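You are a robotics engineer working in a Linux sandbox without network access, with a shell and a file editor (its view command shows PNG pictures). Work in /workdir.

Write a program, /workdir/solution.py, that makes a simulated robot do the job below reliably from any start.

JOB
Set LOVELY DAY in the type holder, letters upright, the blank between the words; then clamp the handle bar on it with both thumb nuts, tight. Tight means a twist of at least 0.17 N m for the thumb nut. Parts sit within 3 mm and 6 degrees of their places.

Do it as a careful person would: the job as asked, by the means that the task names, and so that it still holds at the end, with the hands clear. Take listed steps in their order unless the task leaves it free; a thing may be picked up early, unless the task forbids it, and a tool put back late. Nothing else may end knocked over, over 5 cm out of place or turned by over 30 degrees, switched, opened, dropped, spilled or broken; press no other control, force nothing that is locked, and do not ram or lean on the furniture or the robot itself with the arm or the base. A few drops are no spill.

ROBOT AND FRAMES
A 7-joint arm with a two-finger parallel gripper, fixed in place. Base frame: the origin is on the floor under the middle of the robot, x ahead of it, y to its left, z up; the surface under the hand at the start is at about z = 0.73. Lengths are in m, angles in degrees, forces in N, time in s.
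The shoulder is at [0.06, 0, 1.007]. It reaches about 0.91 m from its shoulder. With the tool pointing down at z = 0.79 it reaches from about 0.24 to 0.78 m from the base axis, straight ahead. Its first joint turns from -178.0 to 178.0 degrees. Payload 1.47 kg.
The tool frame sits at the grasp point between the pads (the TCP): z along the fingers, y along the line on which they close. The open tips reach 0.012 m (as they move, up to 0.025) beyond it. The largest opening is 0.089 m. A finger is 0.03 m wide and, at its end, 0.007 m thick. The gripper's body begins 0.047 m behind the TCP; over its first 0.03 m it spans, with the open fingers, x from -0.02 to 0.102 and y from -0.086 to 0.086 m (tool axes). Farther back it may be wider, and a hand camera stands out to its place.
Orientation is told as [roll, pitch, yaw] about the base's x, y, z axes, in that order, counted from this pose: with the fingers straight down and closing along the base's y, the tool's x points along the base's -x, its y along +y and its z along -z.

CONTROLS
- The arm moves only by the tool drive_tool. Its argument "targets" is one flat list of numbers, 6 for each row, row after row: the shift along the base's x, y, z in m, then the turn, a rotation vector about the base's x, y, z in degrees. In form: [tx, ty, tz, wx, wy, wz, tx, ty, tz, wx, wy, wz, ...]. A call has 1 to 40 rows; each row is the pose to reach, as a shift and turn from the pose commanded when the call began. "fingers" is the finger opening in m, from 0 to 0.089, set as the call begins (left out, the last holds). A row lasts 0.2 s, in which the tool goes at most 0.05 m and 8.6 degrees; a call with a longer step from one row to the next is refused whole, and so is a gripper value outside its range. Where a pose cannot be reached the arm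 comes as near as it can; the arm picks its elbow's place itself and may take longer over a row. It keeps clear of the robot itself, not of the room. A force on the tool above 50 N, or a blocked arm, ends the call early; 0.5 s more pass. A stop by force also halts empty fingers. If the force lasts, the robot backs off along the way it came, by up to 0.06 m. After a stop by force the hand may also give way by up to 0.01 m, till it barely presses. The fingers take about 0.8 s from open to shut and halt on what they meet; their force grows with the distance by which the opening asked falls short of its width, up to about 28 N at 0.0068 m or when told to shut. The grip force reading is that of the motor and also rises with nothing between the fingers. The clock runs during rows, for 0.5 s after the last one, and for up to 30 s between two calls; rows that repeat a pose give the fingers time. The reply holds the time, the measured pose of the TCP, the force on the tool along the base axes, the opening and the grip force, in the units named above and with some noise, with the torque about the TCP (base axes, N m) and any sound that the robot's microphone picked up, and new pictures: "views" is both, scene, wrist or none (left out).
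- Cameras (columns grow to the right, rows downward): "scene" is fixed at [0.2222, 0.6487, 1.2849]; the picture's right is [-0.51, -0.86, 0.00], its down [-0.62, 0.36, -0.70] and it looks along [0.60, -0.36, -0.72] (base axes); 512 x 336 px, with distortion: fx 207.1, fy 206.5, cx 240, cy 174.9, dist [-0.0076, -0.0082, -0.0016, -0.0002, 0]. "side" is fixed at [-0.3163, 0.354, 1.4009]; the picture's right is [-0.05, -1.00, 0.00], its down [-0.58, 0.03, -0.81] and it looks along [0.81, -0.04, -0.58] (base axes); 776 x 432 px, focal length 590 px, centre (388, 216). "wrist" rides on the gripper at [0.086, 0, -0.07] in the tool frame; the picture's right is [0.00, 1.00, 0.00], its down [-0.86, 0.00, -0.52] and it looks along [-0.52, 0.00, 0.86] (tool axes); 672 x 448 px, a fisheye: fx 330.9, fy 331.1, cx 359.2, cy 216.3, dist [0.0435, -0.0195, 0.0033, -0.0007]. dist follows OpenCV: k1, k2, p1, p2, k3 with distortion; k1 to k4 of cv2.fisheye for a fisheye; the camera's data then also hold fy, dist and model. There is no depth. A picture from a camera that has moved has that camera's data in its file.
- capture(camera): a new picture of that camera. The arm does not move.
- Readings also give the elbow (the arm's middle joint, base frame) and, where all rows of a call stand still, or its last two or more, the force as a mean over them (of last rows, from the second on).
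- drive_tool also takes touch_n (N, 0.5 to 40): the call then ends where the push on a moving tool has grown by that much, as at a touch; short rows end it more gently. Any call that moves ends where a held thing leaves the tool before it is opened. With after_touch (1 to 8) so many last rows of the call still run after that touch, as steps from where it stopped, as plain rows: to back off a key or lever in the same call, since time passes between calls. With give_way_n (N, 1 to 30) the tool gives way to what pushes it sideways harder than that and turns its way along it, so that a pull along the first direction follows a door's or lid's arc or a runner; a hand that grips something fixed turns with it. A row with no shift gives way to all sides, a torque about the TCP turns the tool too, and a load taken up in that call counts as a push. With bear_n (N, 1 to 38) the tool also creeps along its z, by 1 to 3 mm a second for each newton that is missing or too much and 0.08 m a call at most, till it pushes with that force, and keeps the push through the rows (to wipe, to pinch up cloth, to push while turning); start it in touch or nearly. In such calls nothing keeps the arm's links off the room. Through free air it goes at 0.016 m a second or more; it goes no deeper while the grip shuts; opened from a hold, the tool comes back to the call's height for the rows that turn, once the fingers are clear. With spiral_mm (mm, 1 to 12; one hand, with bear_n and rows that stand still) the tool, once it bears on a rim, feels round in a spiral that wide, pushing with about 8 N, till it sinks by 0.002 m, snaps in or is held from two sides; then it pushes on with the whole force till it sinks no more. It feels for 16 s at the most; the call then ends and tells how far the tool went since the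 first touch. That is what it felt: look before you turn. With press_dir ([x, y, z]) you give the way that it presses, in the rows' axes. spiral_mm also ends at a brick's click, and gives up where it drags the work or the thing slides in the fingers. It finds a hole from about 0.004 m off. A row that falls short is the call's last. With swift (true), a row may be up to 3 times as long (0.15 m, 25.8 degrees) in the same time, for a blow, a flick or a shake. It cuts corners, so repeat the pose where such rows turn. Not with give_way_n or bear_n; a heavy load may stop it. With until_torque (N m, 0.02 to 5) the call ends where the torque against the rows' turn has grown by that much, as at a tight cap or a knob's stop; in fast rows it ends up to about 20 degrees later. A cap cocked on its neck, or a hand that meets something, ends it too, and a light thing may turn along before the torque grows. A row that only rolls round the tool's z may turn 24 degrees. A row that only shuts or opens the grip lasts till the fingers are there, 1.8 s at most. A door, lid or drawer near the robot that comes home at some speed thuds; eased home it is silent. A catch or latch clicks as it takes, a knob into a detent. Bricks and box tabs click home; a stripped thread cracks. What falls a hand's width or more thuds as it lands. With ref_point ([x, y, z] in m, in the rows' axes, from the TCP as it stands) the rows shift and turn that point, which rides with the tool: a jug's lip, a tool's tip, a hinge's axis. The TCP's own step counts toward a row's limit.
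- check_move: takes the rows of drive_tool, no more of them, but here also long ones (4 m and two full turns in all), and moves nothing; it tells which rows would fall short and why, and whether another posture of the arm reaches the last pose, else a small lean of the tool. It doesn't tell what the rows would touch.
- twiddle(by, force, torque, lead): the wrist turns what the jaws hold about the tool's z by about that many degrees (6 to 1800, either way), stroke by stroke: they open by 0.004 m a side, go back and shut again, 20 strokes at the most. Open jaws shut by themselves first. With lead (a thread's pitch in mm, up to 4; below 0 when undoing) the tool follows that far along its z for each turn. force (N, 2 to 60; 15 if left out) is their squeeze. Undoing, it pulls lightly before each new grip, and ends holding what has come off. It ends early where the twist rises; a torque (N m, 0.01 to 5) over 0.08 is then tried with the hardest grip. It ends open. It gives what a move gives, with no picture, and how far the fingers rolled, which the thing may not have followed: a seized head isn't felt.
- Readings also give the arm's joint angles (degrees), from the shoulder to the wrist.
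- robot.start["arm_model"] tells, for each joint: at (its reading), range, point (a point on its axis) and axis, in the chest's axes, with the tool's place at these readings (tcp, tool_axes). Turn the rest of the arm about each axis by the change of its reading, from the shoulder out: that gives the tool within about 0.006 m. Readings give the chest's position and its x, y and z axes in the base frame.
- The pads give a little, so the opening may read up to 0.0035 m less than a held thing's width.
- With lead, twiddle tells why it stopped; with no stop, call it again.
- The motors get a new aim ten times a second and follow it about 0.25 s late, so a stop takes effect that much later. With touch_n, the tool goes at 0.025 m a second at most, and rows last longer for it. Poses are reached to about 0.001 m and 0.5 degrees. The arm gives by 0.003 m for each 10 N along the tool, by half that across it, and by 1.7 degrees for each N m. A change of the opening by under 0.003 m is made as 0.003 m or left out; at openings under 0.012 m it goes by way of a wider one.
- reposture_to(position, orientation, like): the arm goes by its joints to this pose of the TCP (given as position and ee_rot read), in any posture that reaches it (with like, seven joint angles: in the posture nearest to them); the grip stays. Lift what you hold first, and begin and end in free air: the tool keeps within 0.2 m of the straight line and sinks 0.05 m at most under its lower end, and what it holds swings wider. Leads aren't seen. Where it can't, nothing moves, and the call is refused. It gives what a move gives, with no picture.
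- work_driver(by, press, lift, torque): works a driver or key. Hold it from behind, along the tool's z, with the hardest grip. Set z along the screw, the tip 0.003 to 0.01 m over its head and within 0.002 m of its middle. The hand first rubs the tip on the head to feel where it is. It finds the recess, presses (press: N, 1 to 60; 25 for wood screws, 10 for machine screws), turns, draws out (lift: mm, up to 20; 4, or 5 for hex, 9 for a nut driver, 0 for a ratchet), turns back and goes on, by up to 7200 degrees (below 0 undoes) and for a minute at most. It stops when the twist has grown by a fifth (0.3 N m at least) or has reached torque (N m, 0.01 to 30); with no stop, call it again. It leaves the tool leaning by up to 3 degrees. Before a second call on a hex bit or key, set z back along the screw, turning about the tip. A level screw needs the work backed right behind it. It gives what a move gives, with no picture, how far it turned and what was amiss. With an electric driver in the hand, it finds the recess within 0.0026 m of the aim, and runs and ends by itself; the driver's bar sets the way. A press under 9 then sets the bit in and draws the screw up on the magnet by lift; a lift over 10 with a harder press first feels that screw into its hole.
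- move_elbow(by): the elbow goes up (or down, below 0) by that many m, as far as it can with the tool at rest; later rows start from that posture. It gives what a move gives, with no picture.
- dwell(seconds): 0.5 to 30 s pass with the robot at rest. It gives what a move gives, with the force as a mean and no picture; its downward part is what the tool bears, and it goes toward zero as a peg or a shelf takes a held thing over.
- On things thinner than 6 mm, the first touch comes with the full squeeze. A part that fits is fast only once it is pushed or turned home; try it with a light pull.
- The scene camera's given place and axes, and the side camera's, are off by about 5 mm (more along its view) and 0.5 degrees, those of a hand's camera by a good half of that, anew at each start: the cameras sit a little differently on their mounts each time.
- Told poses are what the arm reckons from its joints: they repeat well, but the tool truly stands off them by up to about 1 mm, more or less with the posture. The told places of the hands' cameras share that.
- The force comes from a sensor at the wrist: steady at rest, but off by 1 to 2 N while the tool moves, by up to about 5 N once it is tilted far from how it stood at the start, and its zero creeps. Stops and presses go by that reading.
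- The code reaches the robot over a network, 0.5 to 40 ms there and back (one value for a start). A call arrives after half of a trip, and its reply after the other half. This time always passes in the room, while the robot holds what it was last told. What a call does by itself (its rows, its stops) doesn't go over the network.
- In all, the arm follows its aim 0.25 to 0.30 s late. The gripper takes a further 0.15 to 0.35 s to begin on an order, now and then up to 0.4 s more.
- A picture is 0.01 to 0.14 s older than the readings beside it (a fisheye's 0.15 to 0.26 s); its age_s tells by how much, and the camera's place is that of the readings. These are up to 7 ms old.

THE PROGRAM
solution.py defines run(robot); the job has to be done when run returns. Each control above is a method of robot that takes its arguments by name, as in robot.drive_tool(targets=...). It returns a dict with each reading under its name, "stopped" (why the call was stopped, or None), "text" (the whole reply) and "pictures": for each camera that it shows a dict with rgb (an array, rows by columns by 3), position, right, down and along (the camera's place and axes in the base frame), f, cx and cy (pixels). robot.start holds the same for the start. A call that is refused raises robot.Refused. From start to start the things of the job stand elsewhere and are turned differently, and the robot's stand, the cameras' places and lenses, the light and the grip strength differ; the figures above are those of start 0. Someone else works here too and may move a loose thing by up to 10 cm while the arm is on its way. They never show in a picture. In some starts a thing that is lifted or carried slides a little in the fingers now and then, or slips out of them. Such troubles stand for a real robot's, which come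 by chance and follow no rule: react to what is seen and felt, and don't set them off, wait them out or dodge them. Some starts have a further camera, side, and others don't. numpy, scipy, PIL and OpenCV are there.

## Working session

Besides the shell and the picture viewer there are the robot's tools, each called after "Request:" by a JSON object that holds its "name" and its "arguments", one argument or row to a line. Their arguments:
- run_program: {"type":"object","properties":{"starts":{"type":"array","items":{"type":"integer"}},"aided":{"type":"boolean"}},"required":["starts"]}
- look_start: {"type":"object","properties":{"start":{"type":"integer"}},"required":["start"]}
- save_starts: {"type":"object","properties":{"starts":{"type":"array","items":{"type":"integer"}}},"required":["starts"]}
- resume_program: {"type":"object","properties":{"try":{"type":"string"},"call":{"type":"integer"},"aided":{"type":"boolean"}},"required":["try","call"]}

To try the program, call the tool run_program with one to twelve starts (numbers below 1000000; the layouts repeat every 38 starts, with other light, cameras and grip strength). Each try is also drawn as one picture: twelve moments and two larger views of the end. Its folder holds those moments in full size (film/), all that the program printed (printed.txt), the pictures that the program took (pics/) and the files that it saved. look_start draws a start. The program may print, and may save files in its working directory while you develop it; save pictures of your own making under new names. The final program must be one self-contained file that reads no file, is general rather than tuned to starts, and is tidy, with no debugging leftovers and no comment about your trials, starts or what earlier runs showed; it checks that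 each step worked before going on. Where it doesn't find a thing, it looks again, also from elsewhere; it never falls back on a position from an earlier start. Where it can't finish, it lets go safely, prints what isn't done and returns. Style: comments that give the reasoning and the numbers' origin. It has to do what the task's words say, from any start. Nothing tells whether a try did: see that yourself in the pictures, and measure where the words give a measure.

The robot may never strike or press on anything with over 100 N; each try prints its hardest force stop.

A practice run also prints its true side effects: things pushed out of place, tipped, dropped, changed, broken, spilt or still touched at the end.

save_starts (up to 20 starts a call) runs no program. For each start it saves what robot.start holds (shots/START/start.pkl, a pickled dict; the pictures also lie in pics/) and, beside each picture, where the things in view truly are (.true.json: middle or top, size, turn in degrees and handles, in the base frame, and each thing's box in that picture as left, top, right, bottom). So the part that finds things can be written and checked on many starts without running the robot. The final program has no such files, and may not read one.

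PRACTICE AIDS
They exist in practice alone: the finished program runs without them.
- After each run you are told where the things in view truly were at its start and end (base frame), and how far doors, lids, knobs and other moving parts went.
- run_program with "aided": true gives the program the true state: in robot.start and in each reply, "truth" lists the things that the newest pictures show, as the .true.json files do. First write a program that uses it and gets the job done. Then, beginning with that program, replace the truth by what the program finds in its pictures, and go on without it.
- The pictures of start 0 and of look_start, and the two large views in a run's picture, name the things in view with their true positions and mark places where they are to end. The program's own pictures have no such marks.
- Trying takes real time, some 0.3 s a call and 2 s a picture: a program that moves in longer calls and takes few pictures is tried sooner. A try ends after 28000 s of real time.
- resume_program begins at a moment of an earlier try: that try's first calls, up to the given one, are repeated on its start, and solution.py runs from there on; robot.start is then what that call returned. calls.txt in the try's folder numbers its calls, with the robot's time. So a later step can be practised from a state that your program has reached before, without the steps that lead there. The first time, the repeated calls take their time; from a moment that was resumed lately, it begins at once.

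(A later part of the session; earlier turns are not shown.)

```bash
cd /workdir && wc -l dev/parts/*.py && cat dev/wrapper.py dev/edit.py dev/build.sh dev/trace.py dev/resume.py
```

```text
  124 dev/parts/10_geometry.py
   80 dev/parts/20_picture.py
  201 dev/parts/30_arm.py
   58 dev/parts/40_table.py
  142 dev/parts/50_parts.py
   70 dev/parts/55_fit.py
  228 dev/parts/60_survey.py
  194 dev/parts/65_plan.py
  246 dev/parts/70_job.py
  231 dev/parts/80_job.py
 1574 total
import sys; sys.path.insert(0,'/workdir/dev')
import importlib.util as u
sp=u.spec_from_file_location('devtrace','/workdir/dev/trace.py'); m=u.module_from_spec(sp); sp.loader.exec_module(m)
import sol
m.install(sol,keep=True)
sol.MISHAPS=3
run=sol.run
def sub(p,a,b):
    p='/workdir/dev/parts/'+[f for f in __import__('os').listdir('/workdir/dev/parts') if f.startswith(str(p))][0]
    s=open(p).read(); assert s.count(a)==1,(p,s.count(a),a); open(p,'w').write(s.replace(a,b))
def cut(p,a,b,new):
    p='/workdir/dev/parts/'+[f for f in __import__('os').listdir('/workdir/dev/parts') if f.startswith(str(p))][0]
    s=open(p).read(); i=s.index(a); j=s.index(b,i+1) if b else len(s); open(p,'w').write(s[:i]+new+s[j:])
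#!/bin/sh
cd /workdir/dev; cat parts/*.py > sol.py
"""dev only: logs what the job does to trace.txt in the run's folder"""
import sys,pickle,time,os; sys.path.insert(0,'/workdir/dev')
import numpy as np
def install(sol,keep=False):
    from scipy.spatial.transform import Rotation
    S=sol
    np.set_printoptions(precision=1,suppress=True,linewidth=220,floatmode='fixed')
    G={}
    out=open('trace.txt','w')
    def clock(): return G['J'].arm.reply['clock']
    def say(*a): print('%5.0f'%clock(),*a,file=out,flush=True)
    def nm(t): return t.letter or {'letter block':'?','blank block':'_'}.get(t.kind.name,t.kind.name.split()[-1])
    def tilt(t): return np.degrees(np.arccos(np.clip(-t[2,2],-1,1)))
    def err(thing,where):
        tr=G['J'].arm.reply.get('truth')
        if not tr: return ''
        c=[t for t in tr if t['name']==thing.kind.name and 'centre' in t]
        if not c: return ''
        z={'type holder':.026,'handle bar':.0273}.get(thing.kind.name,0)
        p=S.carry(where,(0,0,z))
        t=min(c,key=lambda t:np.linalg.norm(np.array(t['centre'])-p))
        dy=(S.heading(where[:3,0])-t.get('yaw',0)+90)%180-90
        return 'ERR %s yaw %.0f tilt %s/%.0f'%((p-t['centre'])*1e3,dy if thing.kind is not S.NUT else 0,t.get('tilt'),np.degrees(np.arccos(np.clip(where[2,2],-1,1))))
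    def wrapm(cls,name,after=None,before=None):
        if not hasattr(cls,name): return
        f=getattr(cls,name)
        def g(self,*a,**k):
            c=before(self,*a,**k) if before else None
            r=f(self,*a,**k)
            if after: after(self,r,c,*a,**k)
            return r
        setattr(cls,name,g)
    def inited(s,r,c,robot):
        G.update(J=s)
        if keep: pickle.dump(robot.start,open('start.pkl','wb'))
    wrapm(S.Job,'__init__',inited)
    _jump=S.Arm.jump
    def jump(self,tool,q):
        q0=np.array(self.reply['joint angles'])
        try: return _jump(self,tool,q)
        except self.robot.Refused as e:
            say('   REFUSED',q0,np.array(q),str(e)[:150]); raise
    S.Arm.jump=jump
    wrapm(S.Arm,'travel',lambda s,r,c,g:r or say('   NOWAY',np.array(s.reply['joint angles']),s.kinematics.solve(g),g[:3].ravel().round(3).tolist()))
    def driven(s,r,c,poses,**k):
        if not r and not s.reply['stopped']: say('   SHORT',(s.at[:3,3]-poses[-1][:3,3])*1e3,S.turn_between(poses[-1],s.at),k,np.array(s.reply['joint angles']),[l for l in s.reply['text'].split('\n') if 'short' in l or 'row' in l])
    wrapm(S.Arm,'drive',driven)
    last={}
    _climb=S.climb
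    def climb2(*a,**k):
        r=_climb(*a,**k); last['r']=r; return r
    S.climb=climb2
    _refit=S.Eyes.refit
    count=[0]
    def refit(self,thing,pictures,spread,*a,**k):
        w0=thing.pose.copy(); axes=np.eye(3)
        try: return _refit(self,thing,pictures,spread,*a,**k)
        finally:
            w,m=last['r']; held=thing not in self.scene.things
            say('   %s %s m %.2f d %s r %s'%('inhand' if held else 'refit',nm(thing),m,(w[:3,3]-w0[:3,3])@axes*1e3,S.turn_between(w0,w)@axes),err(thing,w0 if held else w))
            if keep:
                count[0]+=1
                pickle.dump(dict(reply=self.arm.reply,at=self.arm.at,askew=self.askew,kind=thing.kind.name,letter=thing.letter,pose=w0,fit=w,held=held,
                    load=self.arm.load,grip=G['J'].hand.grasp and G['J'].hand.grasp.grip,holding=G['J'].hand.held and (G['J'].hand.held.kind.name,G['J'].hand.held.letter),things=[(t.kind.name,t.pose,t.letter) for t in self.scene.things]),open('fit%03d.pkl'%count[0],'wb'))
    S.Eyes.refit=refit
    wrapm(S.Hand,'pick',None,lambda s,t,g:say('PICK',nm(t),t.at*1e3,'tilt %.0f'%tilt(t.pose@S.inverse(g.grip)),'grip',g.grip[:3,3]*1e3,'w %.0f'%(g.width*1e3)))
    wrapm(S.Hand,'lower',lambda s,r,c,t,*a,**k:say('   lower short %.1f xy %s tilt %.0f'%(r*1e3,(s.arm.at[:2,3]-t[:2,3])*1e3,tilt(t)),s.arm.force,(s.arm.reply['stopped'] or '')[:40]))
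    def glanced(s,r,c):
        h=G['J'].hand
        if h.held and s.arm.reply.get('truth'): say('   held',nm(h.held),err(h.held,s.arm.at@h.grasp.grip),'toolx',s.arm.at[:3,0])
    wrapm(S.Eyes,'glance',glanced)
    wrapm(S.Hand,'ease_in',lambda s,r,c,t,up:say('   eased %.1f up %.0f xy %s'%((s.arm.at[2,3]-t[2,3])*1e3,up*1e3,(s.arm.at[:2,3]-t[:2,3])*1e3),s.arm.force,'grip',s.arm.reply['grip_force']))
    wrapm(S.Hand,'press',lambda s,r,c,**k:say('   PRESS',k,'sank %.1f'%(r*1e3),s.arm.force,(s.arm.reply['stopped'] or '')[:40]))
    _pi=S.Picture.__init__
    def pi(self,data,*a): _pi(self,data,*a); self.data=data
    S.Picture.__init__=pi
    wrapm(S.Hand,'park',None,lambda s,g:say('PARK',g[:3,3]*1e3))
    wrapm(S.Job,'nut_height',lambda s,r,c,*a:say('   height %.1f'%(r*1e3)))
    _ft=S.find_things
    def ft(scene,pictures):
        count[0]+=1
        if keep: pickle.dump(dict(table=scene.table,half=scene.half,pics=[(p.data,p.hand,p.eye) for p in pictures]),open('survey%03d.pkl'%count[0],'wb'))
        r=_ft(scene,pictures); say('SURVEY',len(pictures),' '.join(nm(t)+('' if t.upright else '~') for t in r))
        return r
    S.find_things=ft
    _tw=S.Job.twist
    def tw(self,*a):
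        r=_tw(self,*a); last.setdefault('tw',[]).append('%.0f'%(r*100)); last['f']=max(last.get('f',0),np.hypot(*self.arm.force[:2])); return r
    S.Job.twist=tw
    wrapm(S.Job,'turn_nut',lambda s,r,c,*a,**k:say('TURNED %d %.0f %.2f'%a,k,'%.2f'%r,'maxF %.1f'%last.pop('f',0),'\n        twists',' '.join(last.pop('tw',[]))))
    wrapm(S.Planner,'stroke',lambda s,r,c,*a:say('   stroke tilt %.0f half %.0f'%(tilt(r[0]),r[1])))
    def noted(s,r,c,reply):
        for l in reply.get('text','').split('\n'):
            if l.startswith('sound') or 'microph' in l or 'heard' in l: 
                if 'J' in G: say('   SOUND',l[:80])
    wrapm(S.Arm,'note',noted)
    wrapm(S.Hand,'let_go',None,lambda s:say('LET GO',s.arm.width,s.arm.reply['stopped'],'|',sys.exc_info()[1]))
    return say
"""dev: rebuild a Job in a resumed try from a saved fit of that try"""
import sys,pickle,glob,os; sys.path.insert(0,'/workdir/dev')
import importlib.util as u
sp=u.spec_from_file_location('devtrace','/workdir/dev/trace.py'); m=u.module_from_spec(sp); sp.loader.exec_module(m)
import sol
from sol import *
say=m.install(sol,keep=True)
KINDS={k.name:k for k in (LETTER,BLANK,NUT,HOLDER,BAR,REST,NUT_BLOCK)}
def job_at(robot,run,fit):
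    R='/workdir/runs/%s/'%run
    st=pickle.load(open(R+'start.pkl' if os.path.exists(R+'start.pkl') else '/workdir/shots/3/start.pkl','rb'))
    st['chest position']=robot.start['chest position']
    class Rb:
        start=st
        def __getattr__(s,k): return getattr(robot,k)
    job=Job(Rb()); job.arm.note(robot.start); job.arm.aim=job.arm.at
    s=pickle.load(open(sorted(glob.glob(R+'survey*.pkl'))[0],'rb')); job.scene.set_table(s['table'],s['half'],.013)
    d=pickle.load(open(R+'fit%03d.pkl'%fit,'rb')); job.eyes.askew=d['askew']
    job.scene.things=[Thing(KINDS[k],w,l) for k,w,l in d['things']]
    if d['holding']:
        k=KINDS[d['holding'][0]]; job.hand.held=Thing(k,job.arm.at@d['grip'],d['holding'][1])
        job.hand.grasp=Grasp(0,d['grip'],{NUT:.024,BAR:.018}.get(k,round(job.arm.width*250)/250)); job.arm.load=d['load']
    return job
def truth(robot,*names):
    return [(t['centre'],t.get('yaw'),t.get('tilt')) for t in robot.capture(camera='wrist')['truth'] if t['name'] in names]
```

```bash
cd /workdir && cat dev/parts/70_job.py dev/parts/80_job.py
```

```text
# ---------------------------------------------------------------- looking

class Eyes:
    """Takes the pictures and keeps the scene up to date."""

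    def __init__(self, robot, scene, arm):
        self.scene, self.arm = scene, arm
        self.first = [Picture(data) for data in robot.start["pictures"].values()]
        self.lens = carry(inverse(arm.at), robot.start["pictures"]["wrist"]["position"])
        self.askew = None                   # the camera's true pose in its told one, once that is known

    def picture(self):
        picture = self.arm.picture()
        picture.eye = picture.told if self.askew is None else picture.told @ self.askew
        return picture

    def look(self, target, facing, slant, distance):
        """A picture of a point, taken toward a heading and slanting that much from the vertical, or None.

        The aim is 16 degrees off the tool's z, in the part of the picture that the fingers leave free.
        A view that is out of reach or too near the wall is tried again from nearer the robot.
        """
        arm, scene = self.arm, self.scene
        axes = pose(axes=spin(2, facing) @ spin(1, 16 - slant)) @ DOWN
        lens = target + distance * spin(2, facing) @ spin(1, -slant) @ Z
        inward = unit((arm.kinematics.shoulder + 0.25 * scene.table[:3, 1] - lens) * [1, 1, 0])
        for back, swing in itertools.product(np.arange(0, 0.25, 0.03), (0, 25, -25)):
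            tool = pose(lens + back * inward, spin(2, swing)) @ axes @ pose(-self.lens)
            q, strain = arm.kinematics.solve(tool)
            if strain < 4:
                body = arm.body(q, arm.width)
                if (clearance(body, scene.wall) > 36 * MM and clearance(body, scene.solids()) > 15 * MM
                        and -extent(body, -Z) > scene.sky and arm.travel(tool)):
                    return self.picture()
        return None

    def close_up(self, target):
        """Two near pictures of a point, from either side along the table."""
        self.arm.fingers(WIDE)
        pictures = [self.look(target, heading(self.scene.table[:3, 0]) + facing, 15, 0.21) for facing in (0, 180)]
        return [picture for picture in pictures if picture]

    def overview(self):
        """The fixed cameras may miss an end of the table, so the hand looks at both from high up.

        Seen from afar, the table may seem up to 35 mm wider than it is, so the wall is taken to be nearer.
        """
        scene = self.scene
        scene.set_table(*guess_table(self.first), wall_gap=-10 * MM)
        ahead = heading(scene.table[:3, 1])
        more = [self.look(spin(2, ahead + side) @ [0.5, 0, TABLE], ahead + 180, 5, 0.38) for side in (25, -25)]
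        scene.set_table(*guess_table(self.first + [p for p in more if p]), wall_gap=-10 * MM)

    def sweep(self, passes):
        """Passes along the table, each at a depth (-1 front, 1 back), toward a heading and at a slant."""
        table, (length, width) = self.scene.table, self.scene.half
        foot = carry(inverse(table), self.arm.kinematics.shoulder)[0]
        stops = np.linspace(min(length - 0.1, foot + 0.5) - 0.04, max(-length + 0.1, foot - 0.45) + 0.04, 5)
        pictures = [self.look(carry(table, (along, depth * width, 0)), heading(table[:3, 0]) + facing, slant, 0.27)
                    for k, (depth, facing, slant) in enumerate(passes) for along in stops[::(-1) ** k]]
        return [picture for picture in pictures if picture]

    def survey(self, is_complete):
        """Finds everything anew. Three directions keep any part from hiding behind another; if a part is
        missing all the same, three more follow."""
        scene, pictures = self.scene, []
        self.arm.fingers(WIDE)
        if self.askew is None:
            self.overview()
        for passes in ([(0.6, -90, 0), (-0.45, 0, 20), (0.15, 180, 20)], [(-0.7, -90, 0), (0.4, 0, 5), (-0.5, 180, 5)]):
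            pictures += self.sweep(passes)
            if self.askew is None:
                for _ in range(2):          # with a rough correction, more of the sightings are matched up
                    askew = calibrate(group_labels(pictures, scene))
                    for picture in pictures:
                        picture.eye = picture.told @ askew
                grid = table_grid(scene, 2 * MM, 0, 0.06)
                top = largest_patch(vote(pictures, masks_of(pictures, "table"), grid) > 0.5)
                scene.set_table(*table_round(grid[top]), wall_gap=13 * MM)      # measured: 15 to 17 mm
                self.askew = askew
            scene.things = find_things(scene, pictures)
            if is_complete():
                return
        raise Trouble("not all the parts are in sight")

    def glance(self):
        """A picture from where the hand is. Bare table in the place of a part means that someone moved it."""
        picture = self.picture()
        for thing in self.scene.things:
            core = carry(thing.solids[0], list(itertools.product((-0.6, 0, 0.6), repeat=3)))
            core = core[picture.sees(core, self.arm.at @ self.arm.load[:1]) & (picture.detail(core) > 0.8)]
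            if len(core) > 12 and picture.sample(picture.masks["bare"], core).mean() > 0.6:
                raise Trouble(f"the {thing.kind.name} is no longer where it was")
        return picture

    def refit(self, thing, pictures, spread, riders=()):
        """The pose of a thing near its supposed one, as some pictures show it.

        Letters that ride on it count too, since their labels are far sharper marks than any edge.
        """
        def hiding(part):
            return np.concatenate([bodies([t for t in self.scene.things if t is not part]), self.arm.at @ self.arm.load[:1]])

        def labelled(part):
            return part.letter and any(label_shows(part.pose, picture, hiding(part)) for picture in pictures)

        parts = [thing] + list(filter(labelled, riders))
        scores = [(matcher(part, pictures, hiding(part)), inverse(thing.pose) @ part.pose) for part in parts]
        where, match = climb(lambda poses: np.mean([score(poses @ at) for score, at in scores], 0), thing.pose, spread)
        if match < (0.65 if labelled(thing) else 0.33):
            raise Trouble(f"the {thing.kind.name} is not where it should be")
        return where


# ---------------------------------------------------------------- handling

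GENTLE = 4          # N: twice the force sensor's error in motion, and too little to shift the loose holder


class Hand:
    """Picks things up and puts them down. All that goes down goes slowly and stops at a touch of a few newtons."""

    def __init__(self, scene, arm, eyes, planner):
        self.scene, self.arm, self.eyes, self.planner = scene, arm, eyes, planner
        self.held = None                    # the thing in the fingers, with the pose from which it was taken
        self.grasp = None

    def hover(self, tool):
        if not self.arm.travel(self.arm.above(tool, self.arm.load)):
            raise Trouble("the arm finds no way through the air")
        self.check_grip()

    def lower(self, tool):
        """Goes down to a pose; tells how far short of it a touch ended the move."""
        self.arm.line(tool, touch_n=GENTLE)
        self.check_grip()
        return self.arm.at[2, 3] - tool[2, 3]

    def press(self, **options):
        """Bears down for 1.2 s; tells how far the hand sank."""
        arm, height = self.arm, self.arm.at[2, 3]
        arm.drive([arm.aim] * 6, bear_n=2 * GENTLE, press_dir=[0, 0, -1], **options)
        arm.aim = arm.at
        self.check_grip()
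        return height - arm.at[2, 3]

    def ease_in(self, tool, up):
        """Lowers a block into its pocket, which leaves it 0.6 mm of play, to a height over the tool's pose at home.

        A block that only rubs goes on under a steady push. One that bears on the rim, 16 mm short, has to feel
        round for the pocket; once it is in, that would only drag the holder along.
        """
        def short():
            return self.arm.at[2, 3] - tool[2, 3]

        if self.lower(raised(tool, up - MM)) > 3 * MM:
            while short() > up + 2 * MM and self.press() > MM:
                pass
            if short() > 13.3 * MM:
                self.press(spiral_mm=4)
            if short() > 13.3 * MM:
                raise Trouble(f"the {self.held.kind.name} does not go into its pocket")
            self.arm.line(raised(self.arm.at, MM))

    def rise(self):
        self.arm.line(self.arm.above(self.arm.aim, self.arm.load), step=0.015)
        self.check_grip()

    def holding(self):
        """The pads give, so the opening reads up to 3.5 mm less than the width."""
        return self.held is not None and -3.5 * MM < self.arm.width - self.grasp.width < 2 * MM

    def check_grip(self):
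        if self.held and not self.holding():
            raise Trouble(f"the {self.held.kind.name} is not in the fingers")

    def opening(self, tool, width, but):
        """The wider of two openings, where the neighbours leave room for it."""
        solids = self.scene.solids(but=(but,))
        wide, narrow = (self.planner.effort(tool, width, solids, slack=k * SLACK) for k in (2, 1))
        return width + SLACK * (2 if wide < narrow + 0.6 else 1)

    def pick(self, thing, grasp):
        arm, tool = self.arm, thing.pose @ inverse(grasp.grip)
        arm.fingers(self.opening(tool, grasp.width, thing))
        self.hover(tool)
        spin_doubt = 0 if thing.kind is NUT and thing.upright else 1 if thing.kind is BAR else 3
        thing.pose = self.eyes.refit(thing, [self.eyes.glance()], [1.5, 1.5, 0, 0, 0, spin_doubt])
        tool = thing.pose @ inverse(grasp.grip)
        short = self.lower(tool)
        if short > 3 * MM:
            raise Trouble(f"the fingers met something beside the {thing.kind.name}")
        if arm.reply["stopped"]:            # a tip is on the table
            arm.line(raised(arm.at, 1.5 * MM))
        arm.fingers(0)
        self.held, self.grasp = thing, grasp._replace(grip=inverse(arm.at) @ thing.pose)
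        self.grasp.grip[1, 3] = grasp.grip[1, 3]        # the pads have centred it
        self.scene.things.remove(thing)
        arm.load = self.grasp.grip @ thing.kind.solids
        self.check_grip()
        self.rise()

    def release(self, where):
        arm, thing = self.arm, self.held
        arm.fingers(self.opening(arm.at, self.grasp.width, None))
        self.held, arm.load, thing.pose = None, boxes(), where
        self.scene.things.append(thing)
        self.rise()

    def tool_for(self, goal):
        return goal @ inverse(self.grasp.grip)

    def park(self, goal):
        """Puts the held thing down on the table and makes sure that it stays as it was put."""
        thing = self.held
        self.hover(self.tool_for(goal))
        self.eyes.glance()
        if self.lower(raised(self.tool_for(goal), -MM)) > 10 * MM:
            raise Trouble(f"something is in the way under the {thing.kind.name}")
        self.release(raised(goal, TABLE + extent(goal @ thing.kind.solids, -Z)))
        pictures = self.eyes.close_up(thing.at)
        thing.pose = self.eyes.refit(thing, pictures, [2, 2, 0, 0, 0, 3])
        if thing.kind is BLANK and thing.pose[2, 2] < -0.9:
            thing.pose = thing.pose @ turned(0, 180)
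        if thing.kind is LETTER and thing.upright and not thing.letter:
            read_label(thing, pictures)
            if not thing.letter:
                raise Trouble("a label can't be read")

    def let_go(self):
        """After a mishap: what is still held goes back where it came from, and the hand into free air."""
        arm = self.arm
        if self.holding():
            tool = self.held.pose @ inverse(self.grasp.grip)
            try:
                self.rise()
                self.hover(tool)
            except Trouble:
                tool = raised(arm.aim, TABLE + extent(arm.aim @ arm.load, -Z))
            if self.holding():
                arm.line(tool, touch_n=GENTLE)
        self.held, arm.load = None, boxes()
        arm.fingers(min(WIDE, max(arm.width + SLACK, 0.02)))
        self.rise()


# ---------------------------------------------------------------- the job

ENGAGED, HOME = 57, 51.3        # mm: the middle of a nut that has dropped onto its thread, and of one on the plate
PITCH = 1 * MM
SNUG = 0.1                      # N m: clearly more than the 0.03 of a nut that runs free
TIGHT = 0.25                    # N m: the 0.17 asked for, and room for the sensor's doubt of 0.03 twice over


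class Job:
    def __init__(self, robot):
        self.scene = Scene()
        self.arm = Arm(robot, self.scene)
        self.eyes = Eyes(robot, self.scene, self.arm)
        self.planner = Planner(self.scene, self.arm)
        self.hand = Hand(self.scene, self.arm, self.eyes, self.planner)
        self.to_do = ["setting the type", "laying the handle bar on it", "starting the thumb nuts", "tightening them"]

    # ------------------------------------------------------------ what stands where

    @property
    def holder(self):
        return self.scene.all(HOLDER)[0]

    def seat(self, k):
        return self.holder.pose @ pose(np.array([POCKETS[k], 0, TYPE_HEIGHT - (15 if WORDS[k] == " " else TALL / 2)]) * MM)

    def on_stud(self, end, height):
        return self.holder.pose @ pose(np.array([end * STUD, 0, height]) * MM)

    def blocks_for(self, k):
        return [t for t in self.scene.all(LETTER, BLANK) if (t.letter if t.kind is LETTER else " ") == WORDS[k]]

    def block_in(self, k):
        """The right block, if it sits in a pocket the right way round."""
        for thing in self.blocks_for(k):
            along = thing.pose[:3, 0] @ self.holder.pose[:3, 0]
            if thing.upright and apart(thing.pose, self.seat(k)) < 3 * MM and (
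                    abs(along) if thing.kind is BLANK else along) > np.cos(np.radians(6)):
                return thing
        return None

    def bar_on(self):
        mounted = raised(self.holder.pose, MOUNTED * MM)
        return next((t for t in self.scene.all(BAR) if apart(t.pose, mounted) < 3 * MM
                     and abs(t.pose[:3, 0] @ mounted[:3, 1]) < 0.02), None)

    def nut_on(self, end):
        return next((t for t in self.scene.all(NUT) if t.pose[2, 2] > 0.95 and t.at[2] > TABLE + 45 * MM
                     and np.hypot(*(t.at - self.on_stud(end, 0)[:3, 3])[:2]) < 3 * MM), None)

    def mounted(self):
        """Everything that is in its place on the holder."""
        things = [*map(self.block_in, range(len(WORDS))), self.bar_on(), *map(self.nut_on, ENDS)]
        return [thing for thing in things if thing]

    def take_stock(self):
        """After a survey: settles which way the text runs, and tells whether all parts have been found."""
        scene = self.scene
        if [len(scene.all(kind)) for kind in (HOLDER, BAR, NUT)] != [1, 1, 2]:
            return False
        # The holder is alike at both ends. The text is to be upright for the robot, unless it has been begun.
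        ways = []
        for _ in ENDS:
            self.holder.pose = self.holder.pose @ turned(2, 180)
            ways.append((len(self.mounted()) + 0.1 * self.holder.pose[:3, 1] @ self.holder.at, self.holder.pose))
        self.holder.pose = max(ways, key=lambda way: way[0])[1]
        if self.bar_on() and "setting the type" not in self.to_do:      # the bar now hides the proofread type
            scene.things = [t for t in scene.things if t.kind not in (LETTER, BLANK)]
            return True
        letters = Counter(t.letter for t in scene.all(LETTER) if t.letter)
        return len(scene.all(LETTER)) == len(WORDS) - 1 and len(scene.all(BLANK)) == 1 and letters <= Counter(WORDS)

    def find_holder(self, pictures, yaw_doubt=0):
        """Refits the holder, with all that is on it, and gives the correction."""
        change = self.eyes.refit(self.holder, pictures, [0.8, 0.8, 0, 0, 0, yaw_doubt], self.mounted())
        change = change @ inverse(self.holder.pose)
        for thing in self.mounted() + [self.holder]:
            thing.pose = change @ thing.pose
        return change

    # ------------------------------------------------------------ bringing parts to the holder

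    def fetch(self, choices, goals):
        """Regrasps and clears the way as needed, and ends holding one of some things; gives the goal for it."""
        for _ in range(6):
            move = self.planner.next_move(choices, goals, self.mounted())
            self.hand.pick(move.thing, move.grasp)
            if any(move.goal is goal.pose for goal in goals):
                return move.goal
            self.hand.park(move.goal)
            if not goals and move.thing.upright and move.thing in choices:
                return None
        raise Trouble(f"the {choices[0].kind.name} can't be got into a good grasp")

    def insert(self, goal, up=0):
        """Brings the held thing to its place on the holder, lets go of it that much higher, and sees that it is in."""
        hand, thing = self.hand, self.hand.held
        hand.hover(hand.tool_for(raised(goal, up)))
        goal = self.find_holder([self.eyes.glance()], yaw_doubt=0 if self.block_in(len(WORDS) - 1) else 0.3) @ goal
        if thing.kind in (LETTER, BLANK):
            hand.ease_in(hand.tool_for(goal), up)
        elif hand.lower(raised(hand.tool_for(goal), -MM)) > 10 * MM:
            raise Trouble(f"the {thing.kind.name} does not go into its place")
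        hand.release(goal)
        self.confirm(thing, [self.eyes.glance()])

    def confirm(self, thing, pictures):
        """The thing is to be seen where it belongs. Seen aslant, one that is stuck too high seems shifted."""
        if apart(self.eyes.refit(thing, pictures, [0.7, 0.7, 0, 0, 0, 0]), thing.pose) > 3 * MM:
            raise Trouble(f"the {thing.kind.name} has not settled in its place")

    def set_type(self):
        for thing in self.scene.all(LETTER):
            if not thing.letter:            # a label is read once its block stands upright
                self.fetch([thing], [])
        if not self.take_stock():
            raise Trouble("the labels do not spell the words")
        for k in range(len(WORDS)):
            if self.block_in(k):
                continue
            # Where the fingers have no room beside the neighbours, a block is let go part of the way in.
            goals = [Goal(cost, raised(self.seat(k), up * MM) @ turned(2, turn))
                     for cost, up in ((0, 0), (4, 9), (5, 12.5)) for turn in ((0, 180) if WORDS[k] == " " else (0,))]
            goal = self.fetch([t for t in self.blocks_for(k) if t not in self.mounted()], goals)
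            up = goal[2, 3] - self.seat(k)[2, 3]
            self.insert(raised(goal, -up), up)

    def proofread(self):
        """Looks over the whole line before the bar covers it. Its length also gives the holder's exact heading."""
        pictures = self.eyes.close_up(self.holder.at + TALL * MM * Z)
        self.find_holder(pictures, yaw_doubt=0.3)
        for k in range(len(WORDS)):
            self.confirm(self.block_in(k), pictures)

    def mount_bar(self):
        goals = [Goal(0, raised(self.holder.pose, MOUNTED * MM) @ turned(2, turn)) for turn in (0, 180)]
        self.insert(self.fetch(self.scene.all(BAR), goals))

    def start_nut(self, end):
        goals = [Goal(0, self.on_stud(end, ENGAGED) @ turned(2, turn)) for turn in range(0, 360, 20)]
        self.insert(self.fetch([t for t in self.scene.all(NUT) if t not in self.mounted()], goals))

    # ------------------------------------------------------------ turning the nuts

    def twist(self, nut):
        """The torque that a nut holds against the hand: the one about the TCP, and that of the force on its lever."""
        return self.arm.reply["moment"][2] + np.cross(self.arm.at[:3, 3] - nut.at, self.arm.force)[2]

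    def turn_nut(self, end, most, torque, step):
        """Turns a nut on, stroke by stroke, by at most some degrees or until it holds a torque; gives the highest.

        The torque is read after each step of so many degrees.
        """
        arm, hand, nut = self.arm, self.hand, self.nut_on(end)
        home = self.on_stud(end, HOME)
        middle, half = self.planner.stroke(nut, home)
        middle = pose(-home[:3, 3]) @ middle

        def round_stud(first, last, row=24):
            """The tool's poses from one angle of the stroke to another. A still row lets the fingers shut or open."""
            angles = np.linspace(first, last, int(np.ceil(abs(last - first) / row)) + 1)
            return [arm.aim] + [pose(nut.at, spin(2, angle)) @ middle for angle in angles[1:]]

        start = round_stud(0, half)[-1]
        arm.fingers(24 * MM + SLACK)
        hand.hover(start)
        nut.pose = self.eyes.refit(nut, [self.eyes.glance()], [1, 1, 0, 0, 0, 0])
        if hand.lower(round_stud(0, half)[-1]) > 3 * MM:
            raise Trouble("the fingers met something beside a thumb nut")
        highest = 0
        for _ in range(int(most / 2 / half)):
            free, angle = self.twist(nut), half
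            while angle > -half and highest < torque:
                last, angle = angle, max(angle - step, -half)
                arm.drive(round_stud(last, angle)[last < half:], fingers=0, swift=True)
                if not -3.5 * MM < arm.width - 24 * MM < 2.5 * MM:
                    raise Trouble("a thumb nut is not in the fingers")
                highest = max(highest, self.twist(nut) - free)
            nut.pose = raised(nut.pose, -min(PITCH * (half - angle) / 360, nut.at[2] - home[2, 3]))
            if not arm.drive(round_stud(angle, half), fingers=24 * MM + SLACK, swift=True):
                raise Trouble("the hand was held up beside a thumb nut")
            if highest >= torque:
                break
        hand.rise()
        return highest

    def tighten(self):
        """A nut that is tightened alone levers the bar up at the other end. So both are spun down to 1 mm over
        the plate, one is made snug, and then they are tightened in turn, the last time to check."""
        for end in ENDS:
            gap = self.nut_on(end).at[2] - TABLE - HOME * MM
            if gap > 1.5 * MM:
                self.turn_nut(end, (gap - MM) / PITCH * 360, SNUG, step=90)
        for end, torque in ((1, SNUG), (-1, TIGHT), (1, TIGHT), (-1, TIGHT)):
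            if self.turn_nut(end, 1200, torque, step=7.5) < torque:
                raise Trouble("a thumb nut does not get tight")

    # ------------------------------------------------------------ the whole

    def work(self):
        """Surveys the table and does whatever is still to do."""
        self.eyes.survey(self.take_stock)
        if not self.bar_on():
            self.set_type()
            self.proofread()
            self.to_do = self.to_do[-3:]
            self.mount_bar()
        self.to_do = self.to_do[-2:]
        for end in ENDS:
            if not self.nut_on(end):
                self.start_nut(end)
        self.to_do = self.to_do[-1:]
        self.tighten()
        self.to_do = []


def run(robot):
    job = Job(robot)
    for mishaps in range(MISHAPS):
        try:
            job.work()
            break
        except (Trouble, robot.Refused) as trouble:
            print(f"Looking again: {trouble}.")
            job.hand.let_go()
            job.planner.whim = mishaps
    job.arm.line(raised(job.arm.aim, 0.05))
    print("Not done: " + ", ".join(job.to_do) + "." if job.to_do else "Done: the type is set and clamped.")


MISHAPS = 8
```

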